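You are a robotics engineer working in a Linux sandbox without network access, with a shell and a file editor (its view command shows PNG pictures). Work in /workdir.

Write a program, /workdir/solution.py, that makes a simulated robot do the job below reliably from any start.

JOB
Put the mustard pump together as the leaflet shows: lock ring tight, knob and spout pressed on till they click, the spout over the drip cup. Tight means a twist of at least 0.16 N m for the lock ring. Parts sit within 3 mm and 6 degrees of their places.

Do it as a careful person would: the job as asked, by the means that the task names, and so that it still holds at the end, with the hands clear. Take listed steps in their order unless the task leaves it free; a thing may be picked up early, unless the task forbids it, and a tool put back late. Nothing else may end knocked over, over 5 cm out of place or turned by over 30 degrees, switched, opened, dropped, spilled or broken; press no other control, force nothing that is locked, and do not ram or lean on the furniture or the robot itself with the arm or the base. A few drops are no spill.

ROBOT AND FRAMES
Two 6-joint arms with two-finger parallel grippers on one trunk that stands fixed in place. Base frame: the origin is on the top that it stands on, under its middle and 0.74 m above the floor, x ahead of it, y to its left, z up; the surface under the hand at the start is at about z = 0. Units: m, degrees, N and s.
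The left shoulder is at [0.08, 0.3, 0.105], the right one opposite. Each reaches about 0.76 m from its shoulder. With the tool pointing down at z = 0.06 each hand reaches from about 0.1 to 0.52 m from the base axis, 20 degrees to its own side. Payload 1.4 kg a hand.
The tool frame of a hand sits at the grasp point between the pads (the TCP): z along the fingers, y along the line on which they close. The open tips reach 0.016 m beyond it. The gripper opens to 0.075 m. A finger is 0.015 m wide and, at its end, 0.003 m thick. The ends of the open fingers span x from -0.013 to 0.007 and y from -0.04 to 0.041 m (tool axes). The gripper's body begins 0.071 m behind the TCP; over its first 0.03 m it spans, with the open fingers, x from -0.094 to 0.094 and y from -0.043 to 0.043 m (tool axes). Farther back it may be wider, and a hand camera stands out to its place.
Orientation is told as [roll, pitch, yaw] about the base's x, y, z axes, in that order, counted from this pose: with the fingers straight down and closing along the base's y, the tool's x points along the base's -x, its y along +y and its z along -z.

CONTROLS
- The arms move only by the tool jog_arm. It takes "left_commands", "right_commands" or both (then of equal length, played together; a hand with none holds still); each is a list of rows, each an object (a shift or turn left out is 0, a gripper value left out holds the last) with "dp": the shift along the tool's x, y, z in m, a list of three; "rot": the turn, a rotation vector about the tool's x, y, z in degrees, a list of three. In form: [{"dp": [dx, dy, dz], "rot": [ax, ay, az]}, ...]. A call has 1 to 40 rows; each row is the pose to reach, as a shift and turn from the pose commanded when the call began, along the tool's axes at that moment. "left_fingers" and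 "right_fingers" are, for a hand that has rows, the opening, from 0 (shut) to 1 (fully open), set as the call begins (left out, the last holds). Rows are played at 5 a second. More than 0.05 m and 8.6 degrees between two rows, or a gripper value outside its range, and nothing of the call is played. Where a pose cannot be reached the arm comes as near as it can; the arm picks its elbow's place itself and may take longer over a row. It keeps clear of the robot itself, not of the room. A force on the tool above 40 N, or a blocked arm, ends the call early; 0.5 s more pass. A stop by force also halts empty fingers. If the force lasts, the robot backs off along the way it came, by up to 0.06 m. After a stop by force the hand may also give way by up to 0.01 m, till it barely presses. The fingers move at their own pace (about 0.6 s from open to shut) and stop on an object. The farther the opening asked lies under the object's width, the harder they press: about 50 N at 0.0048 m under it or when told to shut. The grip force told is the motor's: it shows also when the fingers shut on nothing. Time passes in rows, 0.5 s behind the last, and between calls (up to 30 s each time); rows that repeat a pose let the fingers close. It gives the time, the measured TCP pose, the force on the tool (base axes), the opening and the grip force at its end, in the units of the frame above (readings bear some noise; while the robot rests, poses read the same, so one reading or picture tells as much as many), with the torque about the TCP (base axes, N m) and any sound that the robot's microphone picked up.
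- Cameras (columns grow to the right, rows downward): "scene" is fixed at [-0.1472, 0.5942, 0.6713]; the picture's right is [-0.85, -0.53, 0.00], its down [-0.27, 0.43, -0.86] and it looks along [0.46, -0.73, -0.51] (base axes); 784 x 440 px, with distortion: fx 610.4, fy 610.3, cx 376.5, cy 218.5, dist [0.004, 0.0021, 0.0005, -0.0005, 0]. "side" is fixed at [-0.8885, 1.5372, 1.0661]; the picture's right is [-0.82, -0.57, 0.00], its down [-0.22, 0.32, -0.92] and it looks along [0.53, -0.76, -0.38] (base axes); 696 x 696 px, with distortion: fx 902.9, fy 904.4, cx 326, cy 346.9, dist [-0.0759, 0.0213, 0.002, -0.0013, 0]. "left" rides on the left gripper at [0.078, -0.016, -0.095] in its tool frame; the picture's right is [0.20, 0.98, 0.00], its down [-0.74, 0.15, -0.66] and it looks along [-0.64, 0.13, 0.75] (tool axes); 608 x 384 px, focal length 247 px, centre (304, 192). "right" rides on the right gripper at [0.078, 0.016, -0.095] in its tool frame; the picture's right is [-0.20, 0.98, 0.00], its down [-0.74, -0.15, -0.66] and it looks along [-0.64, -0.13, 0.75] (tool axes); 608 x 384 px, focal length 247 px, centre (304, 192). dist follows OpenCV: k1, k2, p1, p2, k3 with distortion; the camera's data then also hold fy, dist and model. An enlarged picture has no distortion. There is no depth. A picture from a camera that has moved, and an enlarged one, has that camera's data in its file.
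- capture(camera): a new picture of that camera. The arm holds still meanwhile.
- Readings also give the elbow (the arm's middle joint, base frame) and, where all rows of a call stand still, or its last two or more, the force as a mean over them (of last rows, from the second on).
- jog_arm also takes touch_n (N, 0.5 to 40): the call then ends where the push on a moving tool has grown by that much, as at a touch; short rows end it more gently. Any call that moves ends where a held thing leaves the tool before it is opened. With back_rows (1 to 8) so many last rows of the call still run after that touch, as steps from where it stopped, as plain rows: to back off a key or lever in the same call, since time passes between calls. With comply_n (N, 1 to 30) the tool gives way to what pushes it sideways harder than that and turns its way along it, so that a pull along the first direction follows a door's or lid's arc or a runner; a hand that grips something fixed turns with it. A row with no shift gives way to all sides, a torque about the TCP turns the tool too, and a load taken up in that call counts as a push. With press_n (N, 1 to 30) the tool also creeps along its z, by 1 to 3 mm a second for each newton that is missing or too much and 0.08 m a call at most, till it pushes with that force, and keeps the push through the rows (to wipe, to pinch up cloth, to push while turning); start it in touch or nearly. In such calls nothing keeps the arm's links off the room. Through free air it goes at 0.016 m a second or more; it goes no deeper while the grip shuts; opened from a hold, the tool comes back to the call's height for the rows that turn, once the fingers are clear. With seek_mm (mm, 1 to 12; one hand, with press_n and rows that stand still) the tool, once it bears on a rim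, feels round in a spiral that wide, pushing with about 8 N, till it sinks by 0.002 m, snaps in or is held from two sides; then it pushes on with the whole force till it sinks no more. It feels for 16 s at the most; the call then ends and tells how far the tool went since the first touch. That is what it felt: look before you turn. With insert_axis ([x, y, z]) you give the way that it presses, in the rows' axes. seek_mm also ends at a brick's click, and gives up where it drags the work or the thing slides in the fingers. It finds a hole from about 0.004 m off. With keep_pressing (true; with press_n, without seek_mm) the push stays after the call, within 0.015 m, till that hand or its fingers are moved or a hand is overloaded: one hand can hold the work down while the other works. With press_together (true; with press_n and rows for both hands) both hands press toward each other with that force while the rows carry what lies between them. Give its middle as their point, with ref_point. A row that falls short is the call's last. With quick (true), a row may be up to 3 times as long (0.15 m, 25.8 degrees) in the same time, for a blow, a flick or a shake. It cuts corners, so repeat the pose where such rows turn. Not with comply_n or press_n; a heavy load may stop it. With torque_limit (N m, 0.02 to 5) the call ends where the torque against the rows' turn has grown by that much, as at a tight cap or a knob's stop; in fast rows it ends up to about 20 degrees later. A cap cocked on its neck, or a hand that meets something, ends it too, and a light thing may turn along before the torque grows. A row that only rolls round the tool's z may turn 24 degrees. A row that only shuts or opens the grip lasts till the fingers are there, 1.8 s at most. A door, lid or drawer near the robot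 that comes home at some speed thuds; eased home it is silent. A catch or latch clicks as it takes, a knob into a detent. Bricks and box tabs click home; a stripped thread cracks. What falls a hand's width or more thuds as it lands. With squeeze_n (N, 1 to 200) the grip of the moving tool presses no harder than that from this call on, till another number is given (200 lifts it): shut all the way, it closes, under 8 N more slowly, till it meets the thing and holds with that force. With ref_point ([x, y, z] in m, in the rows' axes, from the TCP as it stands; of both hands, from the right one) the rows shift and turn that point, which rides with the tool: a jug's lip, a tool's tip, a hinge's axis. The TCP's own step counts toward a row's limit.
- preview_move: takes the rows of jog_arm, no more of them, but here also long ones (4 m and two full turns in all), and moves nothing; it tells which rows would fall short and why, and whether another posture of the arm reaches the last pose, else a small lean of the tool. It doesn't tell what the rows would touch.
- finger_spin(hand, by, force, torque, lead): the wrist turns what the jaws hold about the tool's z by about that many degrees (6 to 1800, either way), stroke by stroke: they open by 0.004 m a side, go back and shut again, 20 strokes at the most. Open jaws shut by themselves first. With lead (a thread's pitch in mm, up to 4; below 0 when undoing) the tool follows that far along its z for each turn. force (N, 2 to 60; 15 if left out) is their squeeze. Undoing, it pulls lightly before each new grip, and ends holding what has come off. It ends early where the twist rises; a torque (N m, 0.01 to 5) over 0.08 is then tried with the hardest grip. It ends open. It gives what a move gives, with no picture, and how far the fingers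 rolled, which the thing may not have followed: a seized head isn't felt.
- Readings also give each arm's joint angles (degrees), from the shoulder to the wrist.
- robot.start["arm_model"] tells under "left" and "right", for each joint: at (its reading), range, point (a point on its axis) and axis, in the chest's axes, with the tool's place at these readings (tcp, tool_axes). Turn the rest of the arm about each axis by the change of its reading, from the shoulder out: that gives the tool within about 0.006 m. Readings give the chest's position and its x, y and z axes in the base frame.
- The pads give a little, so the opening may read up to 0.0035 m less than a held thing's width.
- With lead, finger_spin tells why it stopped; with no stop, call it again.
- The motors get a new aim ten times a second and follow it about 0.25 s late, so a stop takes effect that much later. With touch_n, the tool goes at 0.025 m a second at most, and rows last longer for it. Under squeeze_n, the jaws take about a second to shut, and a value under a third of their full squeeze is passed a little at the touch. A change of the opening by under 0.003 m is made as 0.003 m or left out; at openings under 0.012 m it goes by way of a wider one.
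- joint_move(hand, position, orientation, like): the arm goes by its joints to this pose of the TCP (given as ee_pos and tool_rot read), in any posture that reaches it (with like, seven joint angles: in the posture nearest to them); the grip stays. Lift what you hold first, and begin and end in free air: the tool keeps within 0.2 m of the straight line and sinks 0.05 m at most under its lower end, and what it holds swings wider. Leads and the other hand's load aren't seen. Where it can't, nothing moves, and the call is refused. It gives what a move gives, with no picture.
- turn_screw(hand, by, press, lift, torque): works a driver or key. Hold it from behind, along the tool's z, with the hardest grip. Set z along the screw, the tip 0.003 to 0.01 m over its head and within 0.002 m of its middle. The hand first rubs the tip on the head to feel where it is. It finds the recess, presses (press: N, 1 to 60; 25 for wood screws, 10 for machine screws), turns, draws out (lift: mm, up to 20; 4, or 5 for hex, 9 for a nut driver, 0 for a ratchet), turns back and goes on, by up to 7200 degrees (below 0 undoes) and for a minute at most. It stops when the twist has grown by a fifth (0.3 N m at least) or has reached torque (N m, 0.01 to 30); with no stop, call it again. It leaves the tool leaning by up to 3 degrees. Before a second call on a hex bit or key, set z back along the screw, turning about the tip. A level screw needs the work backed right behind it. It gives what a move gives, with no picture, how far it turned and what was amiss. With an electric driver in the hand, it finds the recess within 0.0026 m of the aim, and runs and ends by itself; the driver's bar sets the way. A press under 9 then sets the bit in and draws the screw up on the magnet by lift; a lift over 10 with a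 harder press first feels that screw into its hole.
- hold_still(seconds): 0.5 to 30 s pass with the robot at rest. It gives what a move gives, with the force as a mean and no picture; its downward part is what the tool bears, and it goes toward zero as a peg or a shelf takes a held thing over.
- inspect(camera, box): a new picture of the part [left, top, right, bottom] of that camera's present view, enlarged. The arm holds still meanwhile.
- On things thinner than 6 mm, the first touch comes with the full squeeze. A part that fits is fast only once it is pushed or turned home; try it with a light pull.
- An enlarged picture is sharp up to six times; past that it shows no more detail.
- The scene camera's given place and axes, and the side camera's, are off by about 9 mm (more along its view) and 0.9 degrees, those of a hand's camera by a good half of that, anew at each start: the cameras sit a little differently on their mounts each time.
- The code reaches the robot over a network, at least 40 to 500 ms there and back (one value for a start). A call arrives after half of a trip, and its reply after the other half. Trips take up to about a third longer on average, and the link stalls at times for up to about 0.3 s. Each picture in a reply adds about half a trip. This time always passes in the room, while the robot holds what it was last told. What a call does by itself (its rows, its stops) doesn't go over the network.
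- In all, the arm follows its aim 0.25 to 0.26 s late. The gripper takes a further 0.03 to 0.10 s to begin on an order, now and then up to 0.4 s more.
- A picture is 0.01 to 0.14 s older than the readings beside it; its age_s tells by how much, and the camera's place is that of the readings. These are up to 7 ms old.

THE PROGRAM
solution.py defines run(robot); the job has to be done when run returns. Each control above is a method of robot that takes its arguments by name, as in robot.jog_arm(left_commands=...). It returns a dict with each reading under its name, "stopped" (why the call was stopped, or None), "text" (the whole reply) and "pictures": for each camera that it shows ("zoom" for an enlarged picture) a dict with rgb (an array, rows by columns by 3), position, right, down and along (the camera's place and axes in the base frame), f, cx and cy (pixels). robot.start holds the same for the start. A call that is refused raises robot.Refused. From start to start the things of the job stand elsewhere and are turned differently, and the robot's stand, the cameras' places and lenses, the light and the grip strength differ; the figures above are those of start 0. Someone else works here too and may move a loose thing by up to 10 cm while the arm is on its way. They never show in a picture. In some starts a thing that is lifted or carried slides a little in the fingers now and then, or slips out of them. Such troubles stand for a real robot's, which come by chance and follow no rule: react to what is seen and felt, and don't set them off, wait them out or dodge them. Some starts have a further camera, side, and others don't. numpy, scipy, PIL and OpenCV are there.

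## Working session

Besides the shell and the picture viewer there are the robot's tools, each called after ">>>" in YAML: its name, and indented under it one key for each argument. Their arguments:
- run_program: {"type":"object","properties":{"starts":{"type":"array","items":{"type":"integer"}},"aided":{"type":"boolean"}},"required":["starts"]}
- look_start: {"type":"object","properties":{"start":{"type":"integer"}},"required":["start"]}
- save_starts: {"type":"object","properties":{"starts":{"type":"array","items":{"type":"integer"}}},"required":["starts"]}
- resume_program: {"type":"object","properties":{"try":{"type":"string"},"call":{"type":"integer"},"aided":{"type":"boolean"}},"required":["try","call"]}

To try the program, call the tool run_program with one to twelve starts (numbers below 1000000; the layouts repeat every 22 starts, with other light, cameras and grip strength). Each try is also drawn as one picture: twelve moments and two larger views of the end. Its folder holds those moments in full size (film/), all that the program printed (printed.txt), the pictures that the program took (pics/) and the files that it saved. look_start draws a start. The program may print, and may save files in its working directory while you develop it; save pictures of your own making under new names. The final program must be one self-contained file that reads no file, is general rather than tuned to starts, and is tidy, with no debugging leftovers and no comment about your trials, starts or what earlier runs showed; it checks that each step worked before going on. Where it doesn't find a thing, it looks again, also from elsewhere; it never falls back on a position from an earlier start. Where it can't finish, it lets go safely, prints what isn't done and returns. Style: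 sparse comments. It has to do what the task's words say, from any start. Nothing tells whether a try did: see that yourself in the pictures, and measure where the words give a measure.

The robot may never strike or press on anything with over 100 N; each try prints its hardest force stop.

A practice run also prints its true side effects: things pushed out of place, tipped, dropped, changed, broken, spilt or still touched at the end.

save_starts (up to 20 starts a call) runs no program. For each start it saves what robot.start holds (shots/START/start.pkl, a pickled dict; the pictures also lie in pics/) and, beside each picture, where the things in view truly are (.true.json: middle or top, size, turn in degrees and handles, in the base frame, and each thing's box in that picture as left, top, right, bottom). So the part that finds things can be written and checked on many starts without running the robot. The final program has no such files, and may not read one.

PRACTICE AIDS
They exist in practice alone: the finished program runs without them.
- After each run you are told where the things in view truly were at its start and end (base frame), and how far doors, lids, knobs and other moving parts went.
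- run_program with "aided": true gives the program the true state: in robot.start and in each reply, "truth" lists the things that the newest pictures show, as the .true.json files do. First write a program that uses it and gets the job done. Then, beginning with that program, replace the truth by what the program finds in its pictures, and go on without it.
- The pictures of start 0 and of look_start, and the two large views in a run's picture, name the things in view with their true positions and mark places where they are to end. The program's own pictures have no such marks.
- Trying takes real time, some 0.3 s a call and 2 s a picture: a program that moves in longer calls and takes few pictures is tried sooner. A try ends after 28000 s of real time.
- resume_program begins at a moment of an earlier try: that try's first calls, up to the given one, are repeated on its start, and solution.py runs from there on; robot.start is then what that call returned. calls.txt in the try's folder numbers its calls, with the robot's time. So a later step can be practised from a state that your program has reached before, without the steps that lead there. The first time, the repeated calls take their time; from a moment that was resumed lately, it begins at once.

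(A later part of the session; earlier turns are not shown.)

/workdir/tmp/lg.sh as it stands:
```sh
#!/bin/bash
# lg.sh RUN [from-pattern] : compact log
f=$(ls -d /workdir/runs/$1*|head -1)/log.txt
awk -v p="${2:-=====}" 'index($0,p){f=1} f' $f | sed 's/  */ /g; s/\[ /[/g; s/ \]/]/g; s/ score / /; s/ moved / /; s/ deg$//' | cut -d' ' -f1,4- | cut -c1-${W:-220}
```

>>> run_program:
  starts: [316,317,318,319,321,322,325,326,328,336]

```text
start 316: the program ran to its end; ended at 1033 s after 469 calls; force stops 0; side effects: none; picture: runs/072_start316/film.png
truly, at the start (base frame, m): drip cup middle [0.5, -0.253, 0.028], turned 50.0 degrees; pump lid middle [0.474, 0.06, 0.029], turned 174.0 degrees; pump barrel middle [0.244, -0.065, 0.076], turned -144.0 degrees; valve ball middle [0.29, -0.32, 0.03], turned 90.0 degrees; pump spring middle [0.39, -0.08, 0.057], turned -90.0 degrees; pump plunger middle [0.506, -0.386, 0.052], turned 144.0 degrees; lock ring middle [0.24, -0.385, 0.024], turned 164.0 degrees; pump knob middle [0.467, -0.467, 0.028], turned -142.0 degrees; pump spout middle [0.361, -0.442, 0.021], turned -105.0 degrees; red napkin middle [0.481, 0.276, 0.018], its own corners [[0.499, 0.269, 0.008], [0.533, 0.195, 0.01], [0.459, 0.161, 0.001], [0.379, 0.378, 0.001]], 33% lying open; blue peg tin middle [0.27, 0.34, 0.015], turned -90.0 degrees; clothes peg middle [0.26, 0.245, 0.006], turned -90.0 degrees; mustard well middle [0.34, -0.206, 0.077], turned -89.0 degrees; blue drying board middle [0.375, -0.205, 0.019], turned -90.0 degrees; green fry carton middle [0.37, 0.54, 0.012], turned -90.0 degrees; yellow t-shirt middle [0.341, -0.682, 0.032], its own corners (two of the hem, then the upper outer ends) [[0.345,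 -0.761, 0.001], [0.337, -0.689, 0.001], [0.439, -0.633, 0.001], [0.264, -0.737, 0.001]], the middle of its top edge [0.363, -0.598, 0.005], 21% lying open
truly, at the end (base frame, m): drip cup middle [0.27, -0.206, 0.04], turned -74.0 degrees; pump lid middle [0.375, -0.205, 0.151], turned -90.0 degrees; pump barrel middle [0.393, -0.205, 0.112], turned -174.0 degrees; valve ball middle [0.392, -0.205, 0.061], turned 26.0 degrees; pump spring middle [0.393, -0.205, 0.104], turned -80.0 degrees; pump plunger middle [0.393, -0.205, 0.189], turned 173.0 degrees; lock ring middle [0.393, -0.205, 0.169], turned -148.0 degrees; pump knob middle [0.393, -0.205, 0.233], turned -102.0 degrees; pump spout middle [0.303, -0.205, 0.19], turned -90.0 degrees; green fry carton middle [0.37, 0.54, 0.012], turned -90.0 degrees; yellow t-shirt middle [0.341, -0.682, 0.032], its own corners (two of the hem, then the upper outer ends) [[0.345, -0.761, 0.001], [0.337, -0.689, 0.001], [0.439, -0.633, 0.001], [0.264, -0.737, 0.001]], the middle of its top edge [0.363, -0.598, 0.005], 21% lying open; pizza box lid flap middle [0.285, 0.625, 0.002], turned to 0.0 degrees (shut 90.0, open 0.0); pizza box left lid wing middle [0.393, 0.735, 0.002], turned to 0.0 degrees (shut 90.0, open 0.0); red fry carton middle [0.21, 0.54, 0.012], turned -90.0 degrees; pizza box lid middle [0.285, 0.738, 0.002], turned to 0.0 degrees (shut 90.0, open 0.0); blue peg tin middle [0.27, 0.34, 0.015], turned -90.0 degrees
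truly, parts that move: pizza box lid flap turns from 90 (shut) to 0 (open) degrees: 0 at the start, 0 to 0 on the way, 0 at the end; pizza box left lid wing turns from 90 (shut) to 0 (open) degrees: 0 at the start, 0 to 0 on the way, 0 at the end; pizza box lid turns from 90 (shut) to 0 (open) degrees: 0 at the start, 0 to 0 on the way, 0 at the end; pizza box right lid wing turns from 90 (shut) to 0 (open) degrees: 0 at the start, 0 to 0 on the way, 0 at the end
left []

start 317: the program ran to its end; ended at 1253 s after 588 calls; force stops 0; side effects: none; picture: runs/072_start317/film.png
truly, at the start (base frame, m): drip cup middle [0.472, -0.321, 0.028], turned 80.0 degrees; pump lid middle [0.343, 0.032, 0.029], turned 89.0 degrees; pump barrel middle [0.288, -0.095, 0.076], turned -46.0 degrees; valve ball middle [0.24, -0.32, 0.03], turned 90.0 degrees; pump spring middle [0.34, -0.08, 0.057], turned -90.0 degrees; pump plunger middle [0.449, -0.259, 0.052], turned -85.0 degrees; lock ring middle [0.25, -0.53, 0.018], turned 111.0 degrees; pump knob middle [0.279, -0.438, 0.028], turned -59.0 degrees; pump spout middle [0.434, -0.511, 0.016], turned -81.0 degrees; red napkin middle [0.431, 0.276, 0.018], its own corners [[0.449, 0.269, 0.008], [0.483, 0.195, 0.01], [0.409, 0.161, 0.001], [0.329, 0.378, 0.001]], 33% lying open; mustard well middle [0.29, -0.205, 0.077], turned -90.0 degrees; blue drying board middle [0.325, -0.205, 0.019], turned -90.0 degrees; blue peg tin middle [0.22, 0.34, 0.015], turned -90.0 degrees; clothes peg middle [0.21, 0.245, 0.006], turned -90.0 degrees; pump leaflet middle [0.615, -0.197, 0.133], turned -90.0 degrees; green fry carton middle [0.32, 0.54, 0.012], turned -90.0 degrees
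truly, at the end (base frame, m): drip cup middle [0.22, -0.204, 0.04], turned -32.0 degrees; pump lid middle [0.325, -0.206, 0.151], turned -90.0 degrees; pump barrel middle [0.343, -0.206, 0.112], turned -69.0 degrees; valve ball middle [0.343, -0.206, 0.061], turned -172.0 degrees; pump spring middle [0.342, -0.207, 0.104], turned -50.0 degrees; pump plunger middle [0.344, -0.206, 0.189], turned -137.0 degrees; lock ring middle [0.343, -0.206, 0.169], turned 175.0 degrees; pump knob middle [0.344, -0.206, 0.232], turned 9.0 degrees; pump spout middle [0.253, -0.205, 0.19], turned -91.0 degrees; green fry carton middle [0.32, 0.54, 0.012], turned -90.0 degrees; yellow t-shirt middle [0.291, -0.682, 0.032], its own corners (two of the hem, then the upper outer ends) [[0.295, -0.761, 0.001], [0.287, -0.689, 0.001], [0.389, -0.633, 0.001], [0.214, -0.737, 0.001]], the middle of its top edge [0.313, -0.598, 0.005], 21% lying open; pizza box left lid wing middle [0.343, 0.735, 0.002], turned to 0.0 degrees (shut 90.0, open 0.0); pizza box lid flap middle [0.235, 0.625, 0.002], turned to 0.0 degrees (shut 90.0, open 0.0); pizza box lid middle [0.235, 0.738, 0.002], turned to 0.0 degrees (shut 90.0, open 0.0); red fry carton middle [0.16, 0.54, 0.012], turned -90.0 degrees; box leaflet middle [0.569, 0.89, 0.133], turned -90.0 degrees
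truly, parts that move: pizza box left lid wing turns from 90 (shut) to 0 (open) degrees: 0 at the start, 0 to 0 on the way, 0 at the end; pizza box lid flap turns from 90 (shut) to 0 (open) degrees: 0 at the start, 0 to 0 on the way, 0 at the end; pizza box lid turns from 90 (shut) to 0 (open) degrees: 0 at the start, 0 to 0 on the way, 0 at the end; pizza box left back ear turns from 90 (shut) to 0 (open) degrees: 0 at the start, 0 to 0 on the way, 0 at the end
Trying the spring again: the right arm was stopped: stopped in row 15 (right hand): the held thing left the tool; the commanded pose is now the measured one
left []

start 318: the program ran to its end; ended at 1322 s after 530 calls; force stops 0; side effects: none; picture: runs/072_start318/film.png
truly, at the start (base frame, m): drip cup middle [0.403, -0.399, 0.028], turned -108.0 degrees; pump lid middle [0.38, 0.051, 0.029], turned -85.0 degrees; pump barrel middle [0.088, -0.065, 0.018], turned -84.0 degrees; valve ball middle [0.24, -0.32, 0.03], turned 90.0 degrees; pump spring middle [0.34, -0.08, 0.057], turned -90.0 degrees; pump plunger middle [0.459, -0.566, 0.01], turned -6.0 degrees; lock ring middle [0.268, -0.514, 0.021], turned 149.0 degrees; pump knob middle [0.467, -0.334, 0.028], turned 104.0 degrees; pump spout middle [0.333, -0.325, 0.021], turned 103.0 degrees; red napkin middle [0.431, 0.276, 0.018], its own corners [[0.449, 0.269, 0.008], [0.483, 0.195, 0.01], [0.409, 0.161, 0.001], [0.329, 0.378, 0.001]], 33% lying open; mustard well middle [0.29, -0.205, 0.077], turned -90.0 degrees; blue drying board middle [0.325, -0.205, 0.019], turned -90.0 degrees; blue peg tin middle [0.22, 0.34, 0.015], turned -90.0 degrees; pump leaflet middle [0.61, -0.205, 0.133], turned -90.0 degrees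; clothes peg middle [0.21, 0.245, 0.006], turned -90.0 degrees; green fry carton middle [0.32, 0.54, 0.012], turned -90.0 degrees
truly, at the end (base frame, m): drip cup middle [0.22, -0.205, 0.04], turned 110.0 degrees; pump lid middle [0.325, -0.206, 0.151], turned -90.0 degrees; pump barrel middle [0.342, -0.205, 0.112], turned 42.0 degrees; pump spring middle [0.342, -0.206, 0.104], turned -81.0 degrees; pump plunger middle [0.343, -0.205, 0.189], turned 161.0 degrees; lock ring middle [0.343, -0.206, 0.169], turned -166.0 degrees; pump knob middle [0.343, -0.205, 0.233], turned 123.0 degrees; pump spout middle [0.252, -0.205, 0.19], turned -92.0 degrees; green fry carton middle [0.32, 0.54, 0.012], turned -90.0 degrees; yellow t-shirt middle [0.291, -0.682, 0.032], its own corners (two of the hem, then the upper outer ends) [[0.295, -0.761, 0.001], [0.287, -0.689, 0.001], [0.389, -0.633, 0.001], [0.214, -0.737, 0.001]], the middle of its top edge [0.313, -0.598, 0.005], 21% lying open; pizza box left lid wing middle [0.343, 0.735, 0.002], turned to 0.0 degrees (shut 90.0, open 0.0); pizza box lid flap middle [0.235, 0.625, 0.002], turned to 0.0 degrees (shut 90.0, open 0.0); pizza box lid middle [0.235, 0.738, 0.002], turned to 0.0 degrees (shut 90.0, open 0.0); red fry carton middle [0.16, 0.54, 0.012], turned -90.0 degrees; pizza box left back ear middle [0.353, 0.857, 0.002], turned to 0.0 degrees (shut 90.0, open 0.0); blue peg tin middle [0.22, 0.34, 0.015], turned -90.0 degrees
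truly, parts that move: pizza box left lid wing turns from 90 (shut) to 0 (open) degrees: 0 at the start, 0 to 0 on the way, 0 at the end; pizza box lid flap turns from 90 (shut) to 0 (open) degrees: 0 at the start, 0 to 0 on the way, 0 at the end; pizza box lid turns from 90 (shut) to 0 (open) degrees: 0 at the start, 0 to 0 on the way, 0 at the end; pizza box left back ear turns from 90 (shut) to 0 (open) degrees: 0 at the start, 0 to 0 on the way, 0 at the end
Trying the plunger again: no free way for the left arm
left []

start 319: the program ran to its end; ended at 1217 s after 519 calls; force stops 0; side effects: none; picture: runs/072_start319/film.png
truly, at the start (base frame, m): drip cup middle [0.369, -0.346, 0.028], turned -22.0 degrees; pump lid middle [0.458, 0.055, 0.029], turned -99.0 degrees; pump barrel middle [0.297, -0.036, 0.076], turned -107.0 degrees; valve ball middle [0.29, -0.32, 0.03], turned 90.0 degrees; pump spring middle [0.39, -0.08, 0.057], turned -90.0 degrees; pump plunger middle [0.503, -0.055, 0.052], turned -145.0 degrees; lock ring middle [0.217, -0.352, 0.021], turned -81.0 degrees; pump knob middle [0.503, -0.364, 0.028], turned -71.0 degrees; pump spout middle [0.528, -0.179, 0.016], turned 11.0 degrees; red napkin middle [0.481, 0.276, 0.018], its own corners [[0.499, 0.269, 0.008], [0.533, 0.195, 0.01], [0.459, 0.161, 0.001], [0.379, 0.378, 0.001]], 33% lying open; blue peg tin middle [0.27, 0.34, 0.015], turned -90.0 degrees; clothes peg middle [0.26, 0.245, 0.006], turned -90.0 degrees; mustard well middle [0.34, -0.206, 0.077], turned -90.0 degrees; blue drying board middle [0.375, -0.205, 0.019], turned -90.0 degrees; green fry carton middle [0.37, 0.54, 0.012], turned -90.0 degrees; yellow t-shirt middle [0.341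, -0.682, 0.032], its own corners (two of the hem, then the upper outer ends) [[0.345, -0.761, 0.001], [0.337, -0.689, 0.001], [0.439, -0.633, 0.001], [0.264, -0.737, 0.001]], the middle of its top edge [0.363, -0.598, 0.005], 21% lying open
truly, at the end (base frame, m): drip cup middle [0.271, -0.206, 0.04], turned -143.0 degrees; pump lid middle [0.376, -0.206, 0.151], turned -90.0 degrees; pump barrel middle [0.394, -0.206, 0.112], turned -137.0 degrees; valve ball middle [0.394, -0.206, 0.061], turned 153.0 degrees; pump spring middle [0.393, -0.207, 0.104], turned -84.0 degrees; pump plunger middle [0.394, -0.206, 0.189], turned -136.0 degrees; lock ring middle [0.394, -0.206, 0.169], turned 164.0 degrees; pump knob middle [0.394, -0.206, 0.232], turned -40.0 degrees; pump spout middle [0.304, -0.206, 0.19], turned -91.0 degrees; green fry carton middle [0.37, 0.54, 0.012], turned -90.0 degrees; yellow t-shirt middle [0.341, -0.682, 0.032], its own corners (two of the hem, then the upper outer ends) [[0.345, -0.761, 0.001], [0.337, -0.689, 0.001], [0.439, -0.633, 0.001], [0.264, -0.737, 0.001]], the middle of its top edge [0.363, -0.598, 0.005], 21% lying open; blue peg tin middle [0.27, 0.34, 0.015], turned -90.0 degrees; red napkin middle [0.481, 0.276, 0.018], its own corners [[0.499, 0.269, 0.008], [0.533, 0.195, 0.01], [0.459, 0.161, 0.001], [0.379, 0.378, 0.001]], 33% lying open; mustard well middle [0.34, -0.206, 0.077], turned -90.0 degrees; clothes peg middle [0.26, 0.245, 0.006], turned -90.0 degrees; blue drying board middle [0.375, -0.205, 0.019], turned -90.0 degrees
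truly, parts that move: pizza box lid flap turns from 90 (shut) to 0 (open) degrees: 0 at the start, 0 to 0 on the way, 0 at the end; pizza box left lid wing turns from 90 (shut) to 0 (open) degrees: 0 at the start, 0 to 0 on the way, 0 at the end; pizza box lid turns from 90 (shut) to 0 (open) degrees: 0 at the start, 0 to 0 on the way, 0 at the end; pizza box right lid wing turns from 90 (shut) to 0 (open) degrees: 0 at the start, 0 to 0 on the way, 0 at the end; pizza box left back ear turns from 90 (shut) to 0 (open) degrees: 0 at the start, 0 to 0 on the way, 0 at the end
Trying the drip cup again: the drip cup is not where it was
left []

start 321: the program ran to its end; ended at 1126 s after 492 calls; force stops 0; side effects: none; picture: runs/072_start321/film.png
truly, at the start (base frame, m): drip cup middle [0.446, -0.484, 0.028], turned -54.0 degrees; pump lid middle [0.383, 0.036, 0.029], turned -2.0 degrees; pump barrel middle [0.242, -0.005, 0.076], turned -34.0 degrees; valve ball middle [0.29, -0.32, 0.03], turned 90.0 degrees; pump spring middle [0.39, -0.08, 0.057], turned -90.0 degrees; pump plunger middle [0.371, -0.395, 0.052], turned 107.0 degrees; lock ring middle [0.204, -0.377, 0.018], turned -34.0 degrees; pump knob middle [0.44, -0.399, 0.028], turned -118.0 degrees; pump spout middle [0.523, -0.448, 0.02], turned 0.0 degrees; red napkin middle [0.481, 0.276, 0.018], its own corners [[0.499, 0.269, 0.008], [0.533, 0.195, 0.01], [0.459, 0.161, 0.001], [0.379, 0.378, 0.001]], 33% lying open; blue peg tin middle [0.27, 0.34, 0.015], turned -90.0 degrees; clothes peg middle [0.26, 0.245, 0.006], turned -90.0 degrees; yellow t-shirt middle [0.341, -0.682, 0.032], its own corners (two of the hem, then the upper outer ends) [[0.345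, -0.761, 0.001], [0.337, -0.689, 0.001], [0.439, -0.633, 0.001], [0.264, -0.737, 0.001]], the middle of its top edge [0.363, -0.598, 0.005], 21% lying open; green fry carton middle [0.37, 0.54, 0.012], turned -90.0 degrees; red fry carton middle [0.21, 0.54, 0.012], turned -90.0 degrees; mustard well middle [0.34, -0.206, 0.077], turned -89.0 degrees
truly, at the end (base frame, m): drip cup middle [0.271, -0.206, 0.04], turned -28.0 degrees; pump lid middle [0.376, -0.206, 0.151], turned -90.0 degrees; pump barrel middle [0.394, -0.205, 0.112], turned -84.0 degrees; valve ball middle [0.394, -0.205, 0.061], turned 73.0 degrees; pump spring middle [0.394, -0.205, 0.104], turned -95.0 degrees; pump plunger middle [0.394, -0.205, 0.189], turned 147.0 degrees; lock ring middle [0.394, -0.206, 0.169], turned 174.0 degrees; pump knob middle [0.394, -0.205, 0.233], turned -80.0 degrees; pump spout middle [0.303, -0.205, 0.19], turned -91.0 degrees; green fry carton middle [0.37, 0.54, 0.012], turned -90.0 degrees; yellow t-shirt middle [0.341, -0.682, 0.032], its own corners (two of the hem, then the upper outer ends) [[0.345, -0.761, 0.001], [0.337, -0.689, 0.001], [0.439, -0.633, 0.001], [0.264, -0.737, 0.001]], the middle of its top edge [0.363, -0.598, 0.005], 21% lying open; pizza box lid flap middle [0.285, 0.625, 0.002], turned to 0.0 degrees (shut 90.0, open 0.0); pizza box left lid wing middle [0.393, 0.735, 0.002], turned to 0.0 degrees (shut 90.0, open 0.0); red fry carton middle [0.21, 0.54, 0.012], turned -90.0 degrees; pizza box lid middle [0.285, 0.738, 0.002], turned to 0.0 degrees (shut 90.0, open 0.0); blue peg tin middle [0.27, 0.34, 0.015], turned -90.0 degrees
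truly, parts that move: pizza box lid flap turns from 90 (shut) to 0 (open) degrees: 0 at the start, 0 to 0 on the way, 0 at the end; pizza box left lid wing turns from 90 (shut) to 0 (open) degrees: 0 at the start, 0 to 0 on the way, 0 at the end; pizza box lid turns from 90 (shut) to 0 (open) degrees: 0 at the start, 0 to 0 on the way, 0 at the end
left []

start 322: the program ran to its end; ended at 1453 s after 572 calls; force stops 1, the hardest at 40 N; side effects: none; picture: runs/072_start322/film.png
truly, at the start (base frame, m): drip cup middle [0.497, -0.378, 0.028], turned -5.0 degrees; pump lid middle [0.452, 0.085, 0.029], turned 9.0 degrees; pump barrel middle [0.147, -0.034, 0.018], turned -52.0 degrees; valve ball middle [0.29, -0.27, 0.03], turned 90.0 degrees; pump spring middle [0.39, -0.03, 0.057], turned -90.0 degrees; pump plunger middle [0.429, -0.05, 0.052], turned 38.0 degrees; lock ring middle [0.298, -0.477, 0.018], turned -34.0 degrees; pump knob middle [0.408, -0.394, 0.028], turned -115.0 degrees; pump spout middle [0.388, -0.325, 0.051], turned -90.0 degrees; red napkin middle [0.481, 0.326, 0.018], its own corners [[0.499, 0.319, 0.008], [0.533, 0.245, 0.01], [0.459, 0.211, 0.001], [0.379, 0.428, 0.001]], 33% lying open; mustard well middle [0.34, -0.155, 0.077], turned -90.0 degrees; clothes peg middle [0.26, 0.295, 0.006], turned -90.0 degrees; blue drying board middle [0.375, -0.155, 0.019], turned -90.0 degrees; blue peg tin middle [0.27, 0.39, 0.015], turned -90.0 degrees; pump leaflet middle [0.648, -0.157, 0.133], turned -90.0 degrees; green fry carton middle [0.37, 0.59, 0.012], turned -90.0 degrees
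truly, at the end (base frame, m): drip cup middle [0.271, -0.155, 0.04], turned 49.0 degrees; pump lid middle [0.375, -0.155, 0.151], turned -91.0 degrees; pump barrel middle [0.392, -0.155, 0.112], turned -75.0 degrees; valve ball middle [0.392, -0.155, 0.061], turned 124.0 degrees; pump spring middle [0.391, -0.155, 0.104], turned -87.0 degrees; pump plunger middle [0.393, -0.155, 0.189], turned 76.0 degrees; lock ring middle [0.393, -0.155, 0.169], turned 39.0 degrees; pump knob middle [0.393, -0.155, 0.232], turned -104.0 degrees; pump spout middle [0.303, -0.154, 0.19], turned -91.0 degrees; green fry carton middle [0.37, 0.59, 0.012], turned -90.0 degrees; yellow t-shirt middle [0.341, -0.632, 0.032], its own corners (two of the hem, then the upper outer ends) [[0.345, -0.711, 0.001], [0.337, -0.639, 0.001], [0.439, -0.583, 0.001], [0.264, -0.687, 0.001]], the middle of its top edge [0.363, -0.548, 0.005], 21% lying open; red fry carton middle [0.21, 0.59, 0.012], turned -90.0 degrees; blue peg tin middle [0.27, 0.39, 0.015], turned -90.0 degrees; pizza box lid middle [0.285, 0.788, 0.002], turned to 0.0 degrees (shut 90.0, open 0.0); red napkin middle [0.481, 0.326, 0.018], its own corners [[0.499, 0.319, 0.008], [0.533, 0.245, 0.01], [0.459, 0.211, 0.001], [0.379, 0.428, 0.001]], 33% lying open; pizza box right lid wing middle [0.177, 0.785, 0.002], turned to 0.0 degrees (shut 90.0, open 0.0)
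truly, parts that move: pizza box lid turns from 90 (shut) to 0 (open) degrees: 0 at the start, 0 to 0 on the way, 0 at the end; pizza box right lid wing turns from 90 (shut) to 0 (open) degrees: 0 at the start, 0 to 0 on the way, 0 at the end; pizza box lid flap turns from 90 (shut) to 0 (open) degrees: 0 at the start, 0 to 0 on the way, 0 at the end; pizza box left lid wing turns from 90 (shut) to 0 (open) degrees: 0 at the start, 0 to 0 on the way, 0 at the end
Trying the lid again: the lid is not where it was
Trying the barrel again: the right arm was stopped: out of reach
Trying the barrel again: the right arm was stopped: stopped in row 8 (right hand): the force on the tool passed its limit at 40 N (the readings are from after the stop); the commanded pose is now the measured one
Trying the barrel again: the right arm was stopped: out of reach
left []

start 325: the program ran to its end; ended at 1198 s after 542 calls; force stops 0; side effects: none; picture: runs/072_start325/film.png
truly, at the start (base frame, m): drip cup middle [0.511, -0.218, 0.028], turned -55.0 degrees; pump lid middle [0.48, 0.145, 0.026], turned 91.0 degrees; pump barrel middle [0.161, 0.091, 0.018], turned 69.0 degrees; valve ball middle [0.29, -0.27, 0.03], turned 90.0 degrees; pump spring middle [0.39, -0.03, 0.057], turned -90.0 degrees; pump plunger middle [0.565, -0.101, 0.035], turned -128.0 degrees; lock ring middle [0.323, -0.484, 0.012], turned 34.0 degrees; pump knob middle [0.483, -0.36, 0.028], turned -63.0 degrees; pump spout middle [0.41, -0.277, 0.021], turned 26.0 degrees; red napkin middle [0.481, 0.326, 0.018], its own corners [[0.499, 0.319, 0.008], [0.533, 0.245, 0.01], [0.459, 0.211, 0.001], [0.379, 0.428, 0.001]], 33% lying open; mustard well middle [0.34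, -0.155, 0.077], turned -90.0 degrees; clothes peg middle [0.26, 0.295, 0.006], turned -90.0 degrees; blue drying board middle [0.375, -0.155, 0.019], turned -90.0 degrees; blue peg tin middle [0.27, 0.39, 0.015], turned -90.0 degrees; pump leaflet middle [0.664, -0.188, 0.133], turned -89.0 degrees; green fry carton middle [0.37, 0.59, 0.012], turned -90.0 degrees
truly, at the end (base frame, m): drip cup middle [0.27, -0.155, 0.04], turned -165.0 degrees; pump lid middle [0.374, -0.155, 0.151], turned -91.0 degrees; pump barrel middle [0.393, -0.155, 0.112], turned -16.0 degrees; valve ball middle [0.393, -0.154, 0.061], turned 114.0 degrees; pump spring middle [0.393, -0.154, 0.104], turned -84.0 degrees; pump plunger middle [0.393, -0.155, 0.189], turned -115.0 degrees; lock ring middle [0.392, -0.155, 0.169], turned 89.0 degrees; pump knob middle [0.393, -0.155, 0.232], turned -34.0 degrees; pump spout middle [0.302, -0.154, 0.19], turned -91.0 degrees; yellow t-shirt middle [0.341, -0.632, 0.032], its own corners (two of the hem, then the upper outer ends) [[0.345, -0.711, 0.001], [0.337, -0.639, 0.001], [0.439, -0.583, 0.001], [0.264, -0.687, 0.001]], the middle of its top edge [0.363, -0.548, 0.005], 21% lying open; green fry carton middle [0.37, 0.59, 0.012], turned -90.0 degrees; pizza box left lid wing middle [0.393, 0.785, 0.002], turned to 0.0 degrees (shut 90.0, open 0.0); blue peg tin middle [0.27, 0.39, 0.015], turned -90.0 degrees; pizza box lid middle [0.285, 0.788, 0.002], turned to 0.0 degrees (shut 90.0, open 0.0); red napkin middle [0.481, 0.326, 0.018], its own corners [[0.499, 0.319, 0.008], [0.533, 0.245, 0.01], [0.459, 0.211, 0.001], [0.379, 0.428, 0.001]], 33% lying open; clothes peg middle [0.26, 0.295, 0.006], turned -90.0 degrees
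truly, parts that move: pizza box left lid wing turns from 90 (shut) to 0 (open) degrees: 0 at the start, 0 to 0 on the way, 0 at the end; pizza box lid turns from 90 (shut) to 0 (open) degrees: 0 at the start, 0 to 0 on the way, 0 at the end; pizza box lid flap turns from 90 (shut) to 0 (open) degrees: 0 at the start, 0 to 0 on the way, 0 at the end
Trying the barrel again: the right arm was stopped: out of reach
left []

start 326: the program ran to its end; ended at 1261 s after 525 calls; force stops 0; side effects: none; picture: runs/072_start326/film.png
truly, at the start (base frame, m): drip cup middle [0.391, -0.31, 0.028], turned -108.0 degrees; pump lid middle [0.373, 0.069, 0.029], turned -54.0 degrees; pump barrel middle [0.194, -0.011, 0.076], turned 136.0 degrees; valve ball middle [0.24, -0.32, 0.03], turned 90.0 degrees; pump spring middle [0.34, -0.08, 0.057], turned -90.0 degrees; pump plunger middle [0.444, -0.056, 0.052], turned -147.0 degrees; lock ring middle [0.153, -0.409, 0.018], turned 33.0 degrees; pump knob middle [0.285, -0.496, 0.028], turned -68.0 degrees; pump spout middle [0.297, -0.413, 0.021], turned -66.0 degrees; red napkin middle [0.431, 0.276, 0.018], its own corners [[0.449, 0.269, 0.008], [0.483, 0.195, 0.01], [0.409, 0.161, 0.001], [0.329, 0.378, 0.001]], 33% lying open; blue peg tin middle [0.22, 0.34, 0.015], turned -90.0 degrees; yellow t-shirt middle [0.291, -0.682, 0.032], its own corners (two of the hem, then the upper outer ends) [[0.295, -0.761, 0.001], [0.287, -0.689, 0.001], [0.389, -0.633, 0.001], [0.214, -0.737, 0.001]], the middle of its top edge [0.313, -0.598, 0.005], 21% lying open; clothes peg middle [0.21, 0.245, 0.006], turned -90.0 degrees; green fry carton middle [0.32, 0.54, 0.012], turned -90.0 degrees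; mustard well middle [0.29, -0.205, 0.077], turned -90.0 degrees; blue drying board middle [0.325, -0.205, 0.019], turned -90.0 degrees
truly, at the end (base frame, m): drip cup middle [0.22, -0.204, 0.04], turned 141.0 degrees; pump lid middle [0.325, -0.205, 0.151], turned -91.0 degrees; pump barrel middle [0.342, -0.205, 0.112], turned 84.0 degrees; valve ball middle [0.342, -0.204, 0.061], turned 59.0 degrees; pump spring middle [0.342, -0.204, 0.104], turned -82.0 degrees; pump plunger middle [0.343, -0.205, 0.189], turned 130.0 degrees; lock ring middle [0.343, -0.205, 0.169], turned -115.0 degrees; pump knob middle [0.343, -0.205, 0.233], turned -9.0 degrees; pump spout middle [0.253, -0.204, 0.19], turned -91.0 degrees; yellow t-shirt middle [0.291, -0.682, 0.032], its own corners (two of the hem, then the upper outer ends) [[0.295, -0.761, 0.001], [0.287, -0.689, 0.001], [0.389, -0.633, 0.001], [0.214, -0.737, 0.001]], the middle of its top edge [0.313, -0.598, 0.005], 21% lying open; blue peg tin middle [0.22, 0.34, 0.015], turned -90.0 degrees; red napkin middle [0.431, 0.276, 0.018], its own corners [[0.449, 0.269, 0.008], [0.483, 0.195, 0.01], [0.409, 0.161, 0.001], [0.329, 0.378, 0.001]], 33% lying open; mustard well middle [0.29, -0.205, 0.077], turned -90.0 degrees
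truly, parts that move: pizza box left lid wing turns from 90 (shut) to 0 (open) degrees: 0 at the start, 0 to 0 on the way, 0 at the end; pizza box lid flap turns from 90 (shut) to 0 (open) degrees: 0 at the start, 0 to 0 on the way, 0 at the end; pizza box lid turns from 90 (shut) to 0 (open) degrees: 0 at the start, 0 to 0 on the way, 0 at the end; pizza box left back ear turns from 90 (shut) to 0 (open) degrees: 0 at the start, 0 to 0 on the way, 0 at the end
Trying the plunger again: the right arm was stopped: stopped in row 15 (right hand): the held thing left the tool; the commanded pose is now the measured one
left []

start 328: the program ran to its end; ended at 1139 s after 551 calls; force stops 0; side effects: none; picture: runs/072_start328/film.png
truly, at the start (base frame, m): drip cup middle [0.504, -0.308, 0.028], turned 34.0 degrees; pump lid middle [0.464, 0.144, 0.029], turned 156.0 degrees; pump barrel middle [0.31, 0.076, 0.076], turned -174.0 degrees; valve ball middle [0.29, -0.22, 0.03], turned 90.0 degrees; pump spring middle [0.39, 0.02, 0.057], turned -90.0 degrees; pump plunger middle [0.49, -0.11, 0.052], turned -103.0 degrees; lock ring middle [0.263, -0.383, 0.024], turned 109.0 degrees; pump knob middle [0.389, -0.42, 0.018], turned -25.0 degrees; pump spout middle [0.407, -0.27, 0.021], turned -54.0 degrees; red napkin middle [0.481, 0.376, 0.018], its own corners [[0.499, 0.369, 0.008], [0.533, 0.295, 0.01], [0.459, 0.261, 0.001], [0.379, 0.478, 0.001]], 33% lying open; clothes peg middle [0.26, 0.345, 0.006], turned -90.0 degrees; mustard well middle [0.34, -0.105, 0.077], turned -90.0 degrees; blue peg tin middle [0.27, 0.44, 0.015], turned -90.0 degrees; blue drying board middle [0.375, -0.105, 0.019], turned -90.0 degrees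; yellow t-shirt middle [0.341, -0.582, 0.032], its own corners (two of the hem, then the upper outer ends) [[0.345, -0.661, 0.001], [0.337, -0.589, 0.001], [0.439, -0.533, 0.001], [0.264, -0.637, 0.001]], the middle of its top edge [0.363, -0.498, 0.005], 21% lying open; pump leaflet middle [0.66, -0.105, 0.133], turned -90.0 degrees
truly, at the end (base frame, m): drip cup middle [0.27, -0.104, 0.04], turned -77.0 degrees; pump lid middle [0.375, -0.105, 0.151], turned -90.0 degrees; pump barrel middle [0.393, -0.105, 0.112], turned 145.0 degrees; valve ball middle [0.393, -0.105, 0.061], turned 153.0 degrees; pump spring middle [0.394, -0.106, 0.104], turned -64.0 degrees; pump plunger middle [0.394, -0.104, 0.189], turned -177.0 degrees; lock ring middle [0.393, -0.105, 0.169], turned 164.0 degrees; pump knob middle [0.394, -0.104, 0.233], turned 119.0 degrees; pump spout middle [0.303, -0.104, 0.19], turned -90.0 degrees; yellow t-shirt middle [0.341, -0.582, 0.032], its own corners (two of the hem, then the upper outer ends) [[0.345, -0.661, 0.001], [0.337, -0.589, 0.001], [0.439, -0.533, 0.001], [0.264, -0.637, 0.001]], the middle of its top edge [0.363, -0.498, 0.005], 21% lying open; blue peg tin middle [0.27, 0.44, 0.015], turned -90.0 degrees; red napkin middle [0.481, 0.376, 0.018], its own corners [[0.499, 0.369, 0.008], [0.533, 0.295, 0.01], [0.459, 0.261, 0.001], [0.379, 0.478, 0.001]], 33% lying open; clothes peg middle [0.26, 0.345, 0.006], turned -90.0 degrees
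truly, parts that move: pizza box left back ear turns from 90 (shut) to 0 (open) degrees: 0 at the start, 0 to 0 on the way, 0 at the end; pizza box lid flap turns from 90 (shut) to 0 (open) degrees: 0 at the start, 0 to 0 on the way, 0 at the end
Trying the knob again: the knob is not where it was
left []

start 336: the program ran to its end; ended at 1072 s after 469 calls; force stops 0; side effects: none; picture: runs/072_start336/film.png
truly, at the start (base frame, m): drip cup middle [0.461, -0.355, 0.028], turned -54.0 degrees; pump lid middle [0.483, 0.078, 0.029], turned 177.0 degrees; pump barrel middle [0.192, -0.028, 0.064], turned -69.0 degrees; valve ball middle [0.29, -0.27, 0.03], turned 90.0 degrees; pump spring middle [0.39, -0.03, 0.057], turned -90.0 degrees; pump plunger middle [0.561, -0.026, 0.034], turned -49.0 degrees; lock ring middle [0.268, -0.441, 0.024], turned -177.0 degrees; pump knob middle [0.523, -0.278, 0.028], turned 2.0 degrees; pump spout middle [0.491, -0.442, 0.019], turned -56.0 degrees; red napkin middle [0.481, 0.326, 0.018], its own corners [[0.499, 0.319, 0.008], [0.533, 0.245, 0.01], [0.459, 0.211, 0.001], [0.379, 0.428, 0.001]], 33% lying open; mustard well middle [0.34, -0.155, 0.077], turned -90.0 degrees; clothes peg middle [0.26, 0.295, 0.006], turned -90.0 degrees; blue drying board middle [0.375, -0.155, 0.019], turned -90.0 degrees; blue peg tin middle [0.27, 0.39, 0.015], turned -90.0 degrees; pump leaflet middle [0.661, -0.159, 0.133], turned -89.0 degrees; green fry carton middle [0.37, 0.59, 0.012], turned -90.0 degrees
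truly, at the end (base frame, m): drip cup middle [0.271, -0.155, 0.04], turned -49.0 degrees; pump lid middle [0.375, -0.155, 0.151], turned -91.0 degrees; pump barrel middle [0.393, -0.155, 0.112], turned -119.0 degrees; pump plunger middle [0.393, -0.155, 0.189], turned -27.0 degrees; lock ring middle [0.393, -0.155, 0.169], turned -141.0 degrees; pump knob middle [0.393, -0.155, 0.232], turned 21.0 degrees; pump spout middle [0.303, -0.154, 0.19], turned -90.0 degrees; green fry carton middle [0.37, 0.59, 0.012], turned -90.0 degrees; yellow t-shirt middle [0.341, -0.632, 0.032], its own corners (two of the hem, then the upper outer ends) [[0.345, -0.711, 0.001], [0.337, -0.639, 0.001], [0.439, -0.583, 0.001], [0.264, -0.687, 0.001]], the middle of its top edge [0.363, -0.548, 0.005], 21% lying open; pizza box lid flap middle [0.285, 0.675, 0.002], turned to 0.0 degrees (shut 90.0, open 0.0); red fry carton middle [0.21, 0.59, 0.012], turned -90.0 degrees; pizza box left lid wing middle [0.393, 0.785, 0.002], turned to 0.0 degrees (shut 90.0, open 0.0); blue peg tin middle [0.27, 0.39, 0.015], turned -90.0 degrees; pizza box lid middle [0.285, 0.788, 0.002], turned to 0.0 degrees (shut 90.0, open 0.0); red napkin middle [0.481, 0.326, 0.018], its own corners [[0.499, 0.319, 0.008], [0.533, 0.245, 0.01], [0.459, 0.211, 0.001], [0.379, 0.428, 0.001]], 33% lying open; clothes peg middle [0.26, 0.295, 0.006], turned -90.0 degrees
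truly, parts that move: pizza box lid flap turns from 90 (shut) to 0 (open) degrees: 0 at the start, 0 to 0 on the way, 0 at the end; pizza box left lid wing turns from 90 (shut) to 0 (open) degrees: 0 at the start, 0 to 0 on the way, 0 at the end; pizza box lid turns from 90 (shut) to 0 (open) degrees: 0 at the start, 0 to 0 on the way, 0 at the end
left []
```

```bash
cd /workdir; W=210 tmp/lg.sh 072_start322 | awk '/===== barrel/,/DONE barrel/' | cut -c1-210 | grep -v " obs " | head -70; echo; W=210 tmp/lg.sh 072_start325 | awk '/===== barrel/,/DONE barrel/' | cut -c1-210 | grep -v " obs " | grep -B8 -A6 TROUBLE;  echo; W=210 tmp/lg.sh 072_start318 | awk '/===== plunger/,/DONE plunger/' | cut -c1-210 | grep -v " obs " | grep -B8 -A6 TROUBLE; grep -h "PEER" runs/072_start318/log.txt runs/072_start336/log.txt
```

```text
#138 ===== barrel
#139 travel l [-40 15 65 60 90 0] [-1.15 -1.04 3.19]
#139 GRASP barrel right 0 tilt 30 [210.1 -27.5 14.7] yaw -86.8 lean 86.8
#141 travel r [87 -37 148 40 82 -91] [0.55 -0.45 -1.04]
#146 settle r [-0.19 0.05 -0.31] off [-0.1 0.1 0.2 -0.4 0.1 -0.2]
#149 settle r [1.22 -3.2 0.52] off [-0.1 0.5 0.4 -1.4 -0.1 -0.5]
#152 settle r [0.84 -3.38 0.07] off [-0.2 0.8 0.5 -2.4 -0.4 -0.7]
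#154 REACH arm can: row 1 (row 1: the arm would meet the robot's body; short by 0.003 m and 1.0 degrees)
#154 TROUBLE Stopped the right arm was stopped: out of reach None
#159 grip r 57.7 0.0
#160 glide r z 75.8 [0.57 -0.81 -1.22] F [0.1, -1.5, -0.6] T [0.01, -0.02, 0.05]
#161 GRASP barrel right 0 tilt 40 [211.3 -29.0 14.5] yaw -86.5 lean 86.3
#162 travel r [99 -48 159 31 97 -81] [-0.79 0.78 1.49]
#167 settle r [0.84 -1.29 -1.72] off [-0. 0.1 -0.1 0.1 0. 0.]
#169 STOPPED stopped in row 8 (right hand): the force on the tool passed its limit at 40 N (the reading
#169 TROUBLE Stopped the right arm was stopped: stopped in row 8 (right hand): the force on the tool passed its limit at 40 N (the readings are from after the stop); the commanded pose is now the measured one N
#174 grip r 57.7 0.0
#175 glide r z 66.8 [0.24 -1.32 -2.6] F [2.5, -1.6, -1.5] T [0.02, -0.01, 0.08]
#178 travel r [29 -18 111 67 54 84] [0.91 -0.3 -0.88]
#180 travel r [46 -6 99 74 55 108] [-1.53 -2.08 -0.94]
#182 travel r [31 20 61 80 75 111] [-0.21 0.99 2.85]
#184 travel r [-40 15 65 60 90 0] [0.5 -1.56 -5.53]
#185 travel l [68 -31 103 83 92 55] [-0.5 0.9 1.35]
#187 travel l [38 6 77 75 73 -96] [0.83 0.2 0.21]
#189 travel l [80 -6 91 65 96 101] [-0.59 -0.47 -3.93]
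#191 travel l [-40 15 65 60 90 0] [0.7 -1.68 1.43]
#193 travel r [34 -5 104 71 39 39] [0.01 0.88 -0.72]
#196 travel r [54 -16 107 78 71 97] [-1.55 -0.92 2.5]
#199 travel r [49 -35 109 82 67 111] [-0.43 -0.27 0.03]
#201 CLOSER barrel True
#201 FOUND [('rrel', [147, -32, 19], 87)]
#201 GRASP barrel right 1 tilt 10 [211.0 -28.5 15.4] yaw -86.5 lean 86.8
#203 travel r [82 -12 126 58 82 -99] [-0.2 -1.84 -1.19]
#208 settle r [0.7 1.53 0.86] off [0. 0.1 -0.2 -0.1 0. -0.]
#210 REACH arm can: row 6 (row 6: the arm would meet the robot's body; short by 0.003 m and 0.0 degrees)
#210 TROUBLE Stopped the right arm was stopped: out of reach None
#215 grip r 45.6 0.1
#216 glide r z 83.6 [-1.48 -1.63 -2.44] F [-1.5, -0.8, -1.5] T [-0.04, -0.01, -0.02]
#217 GRASP barrel right 0 tilt 35 [212.2 -28.4 15.0] yaw -86.6 lean 86.6
#218 travel r [88 -37 148 40 105 89] [-0.32 0. 0.25]
#223 settle r [-0.39 -1.03 0.04] off [-0.2 0.1 -0. -0.1 -0.1 -0.1]
#226 settle r [-1.61 -3.19 1.14] off [-0.2 0.6 0.2 -1.3 0.1 -0.]
#229 settle r [-1.04 -3.02 0.54] off [-0.2 0.9 0.4 -2.4 0.4 0.1]
#232 settle r [-1.23 -3.05 0.47] off [-0.2 1.3 0.7 -2.5 0.7 0.3]
#234 grip r 40.6 57.8
#235 glide r z 77.3 [0.88 2.08 -4.12] F [0.4, -2.2, -0.7] T [-0.05, 0.1, 0.01]
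#236 SAVED s_held236
#236 ONWARD place 5.5
#238 travel r [-7 5 87 79 19 102] [9.73 -1.48 -17.11]
#239 travel l [66 16 63 57 115 88] [-2.4 1.41 -1.88]
#245 settle r [-0.92 -0.73 -2.11] off [-0.1 0.2 -0.4 -0.3 -0.5 -0.]
#250 settle r [-0.14 -0.61 -0.07] off [0.1 -0.1 -0.4 -0.3 -0.6 0.1]
#252 lower aside 0.3 h 126.2 end 8.0
#253 glide r z 290.5 [-0.25 -0.21 3.63] F [0.7, -1.4, 1.8] T [-0.08, 0.04, -0.01]
#254 glide r z 278.1 [0.24 -0.05 3.62] F [1.3, -2.9, 1.4] T [-0.02, 0.06, 0.02]
#255 glide r z 265.8 [1.37 -0.19 2.52] F [1.9, -3.9, 1.6] T [-0.07, 0.07, 0.05]
#256 glide r z 252.3 [1.1 -0.38 1.32] F [0.7, -0.3, -0.9] T [-0.04, -0.03, 0.04]
#257 glide r z 237.7 [2.06 -0.99 2.24] F [-0.4, 1.1, -0.5] T [-0.02, 0.01, -0.04]
#258 glide r z 223.9 [2.78 -0.11 2.27] F [1.5, -2.3, 0.3] T [0.0, 0.04, 0.01]
#259 glide r z 210.2 [1.86 -0.46 2.11] F [0.6, -1.0, -0.2] T [-0.01, -0.01, 0.0]
#260 glide r z 196.4 [2.38 -0.27 2.26] F [0.8, -0.9, -0.1] T [-0.03, -0.05, 0.02]
#261 glide r z 185.5 [2.12 -0.5 1.22] F [0.8, -1.5, -0.6] T [-0.06, -0.07, 0.0]
#261 lowered True aside 4.0 h 9.3
#263 grip r 52.6 0.1
#264 glide r z 205.9 [1.13 0.87 2.53] F [-0.5, -0.1, 1.1] T [0.0, 0.03, 0.01]
#267 SITS True aside 0.5 h 0.2
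#267 SITS True aside 0.5 h 0.2
#267 DONE barrel [17.2 1.2 36.2] yaw -0.0 lean 0.1 None

#141 ===== barrel
#142 travel l [-40 15 65 60 90 0] [1.44 -1.75 -2.43]
#142 GRASP barrel right 0 tilt 22 [222.4 66.9 15.9] yaw -112.9 lean 87.8
#143 travel r [99 40 69 76 112 -54] [0.09 -0.41 -0.91]
#148 settle r [-1.15 -0.64 -6.95] off [-0.1 -0.3 -0. -0.1 0. -0.2] dq [0.1 0.7 -0.1 0. 0. 0.] q [98. 40. 73. 70. 111. -55.] [-0.6, 3.1, -0.8]
#150 REACH arm can: row 4 (row 4: the arm would meet the robot's body; short by 0.005 m and 0.0 degrees)
#150 TROUBLE Stopped the right arm was stopped: out of reach None
#155 grip r 58.3 0.0
#156 glide r z 76.4 [1.05 -1.1 -1.97] F [0.4, -0.9, -0.3] T [-0.02, 0.0, 0.02]
#157 GRASP barrel right 0 tilt 15 [221.9 65.6 14.7] yaw -113.1 lean 87.1
#158 travel r [96 32 75 71 104 -58] [0.35 0.01 -4.94]
#163 settle r [-1.49 0.93 3.28] off [-0.1 -0.4 0.2 -0.1 -0.1 -0.1]
#166 settle r [-0.73 -1.29 0.73] off [-0.1 -0. -0.1 -0. 0. 0.]

#228 settle r [-0.65 0.37 -2.01] off [-0.1 0.5 -0.4 0.1 -0.1 0.1]
#230 settle r [0.03 0.47 -0.26] off [-0.1 0.5 -0.4 0. -0.1 0.]
#232 grip r 21.1 55.9
#233 glide r z 67.8 [-0.38 -0.8 1.1] F [-0.8, 1.5, -0.6] T [0.01, 0.02, -0.04]
#234 SAVED s_held234
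#234 ONWARD hand_over 5.7
#236 travel r [54 15 108 -20 92 14] [2.13 -0.33 -0.45]
#238 GRASP plunger left 0 tilt 41 [391.4 132.4 146.6] yaw 139.2 lean 34.1
#238 TROUBLE NoWay no free way for the left arm None
#241 glide r z 168.6 [0.31 -0.4 -8.13] F [-0.1, -0.3, -2.3] T [0.01, -0.02, -0.02]
#241 ONWARD put_down 7.7
#243 travel r [-77 -25 137 65 99 103] [-0.54 2.21 0.24]
#249 settle r [0.02 -0.21 -0.06] off [0.1 -0. 0. -0.1 0.2 0.4]
#250 glide r z 19.3 [-0.21 -0.57 4.56] F [-0.3, -3.2, 5.0] T [0.1, 0.02, 0.06]
#252 grip r 33.3 0.0
#182 t460 c50 PEER ball True
#218 t549 c58 PEER spring True
#186 t423 c52 PEER ball True
#218 t499 c59 PEER spring True
```

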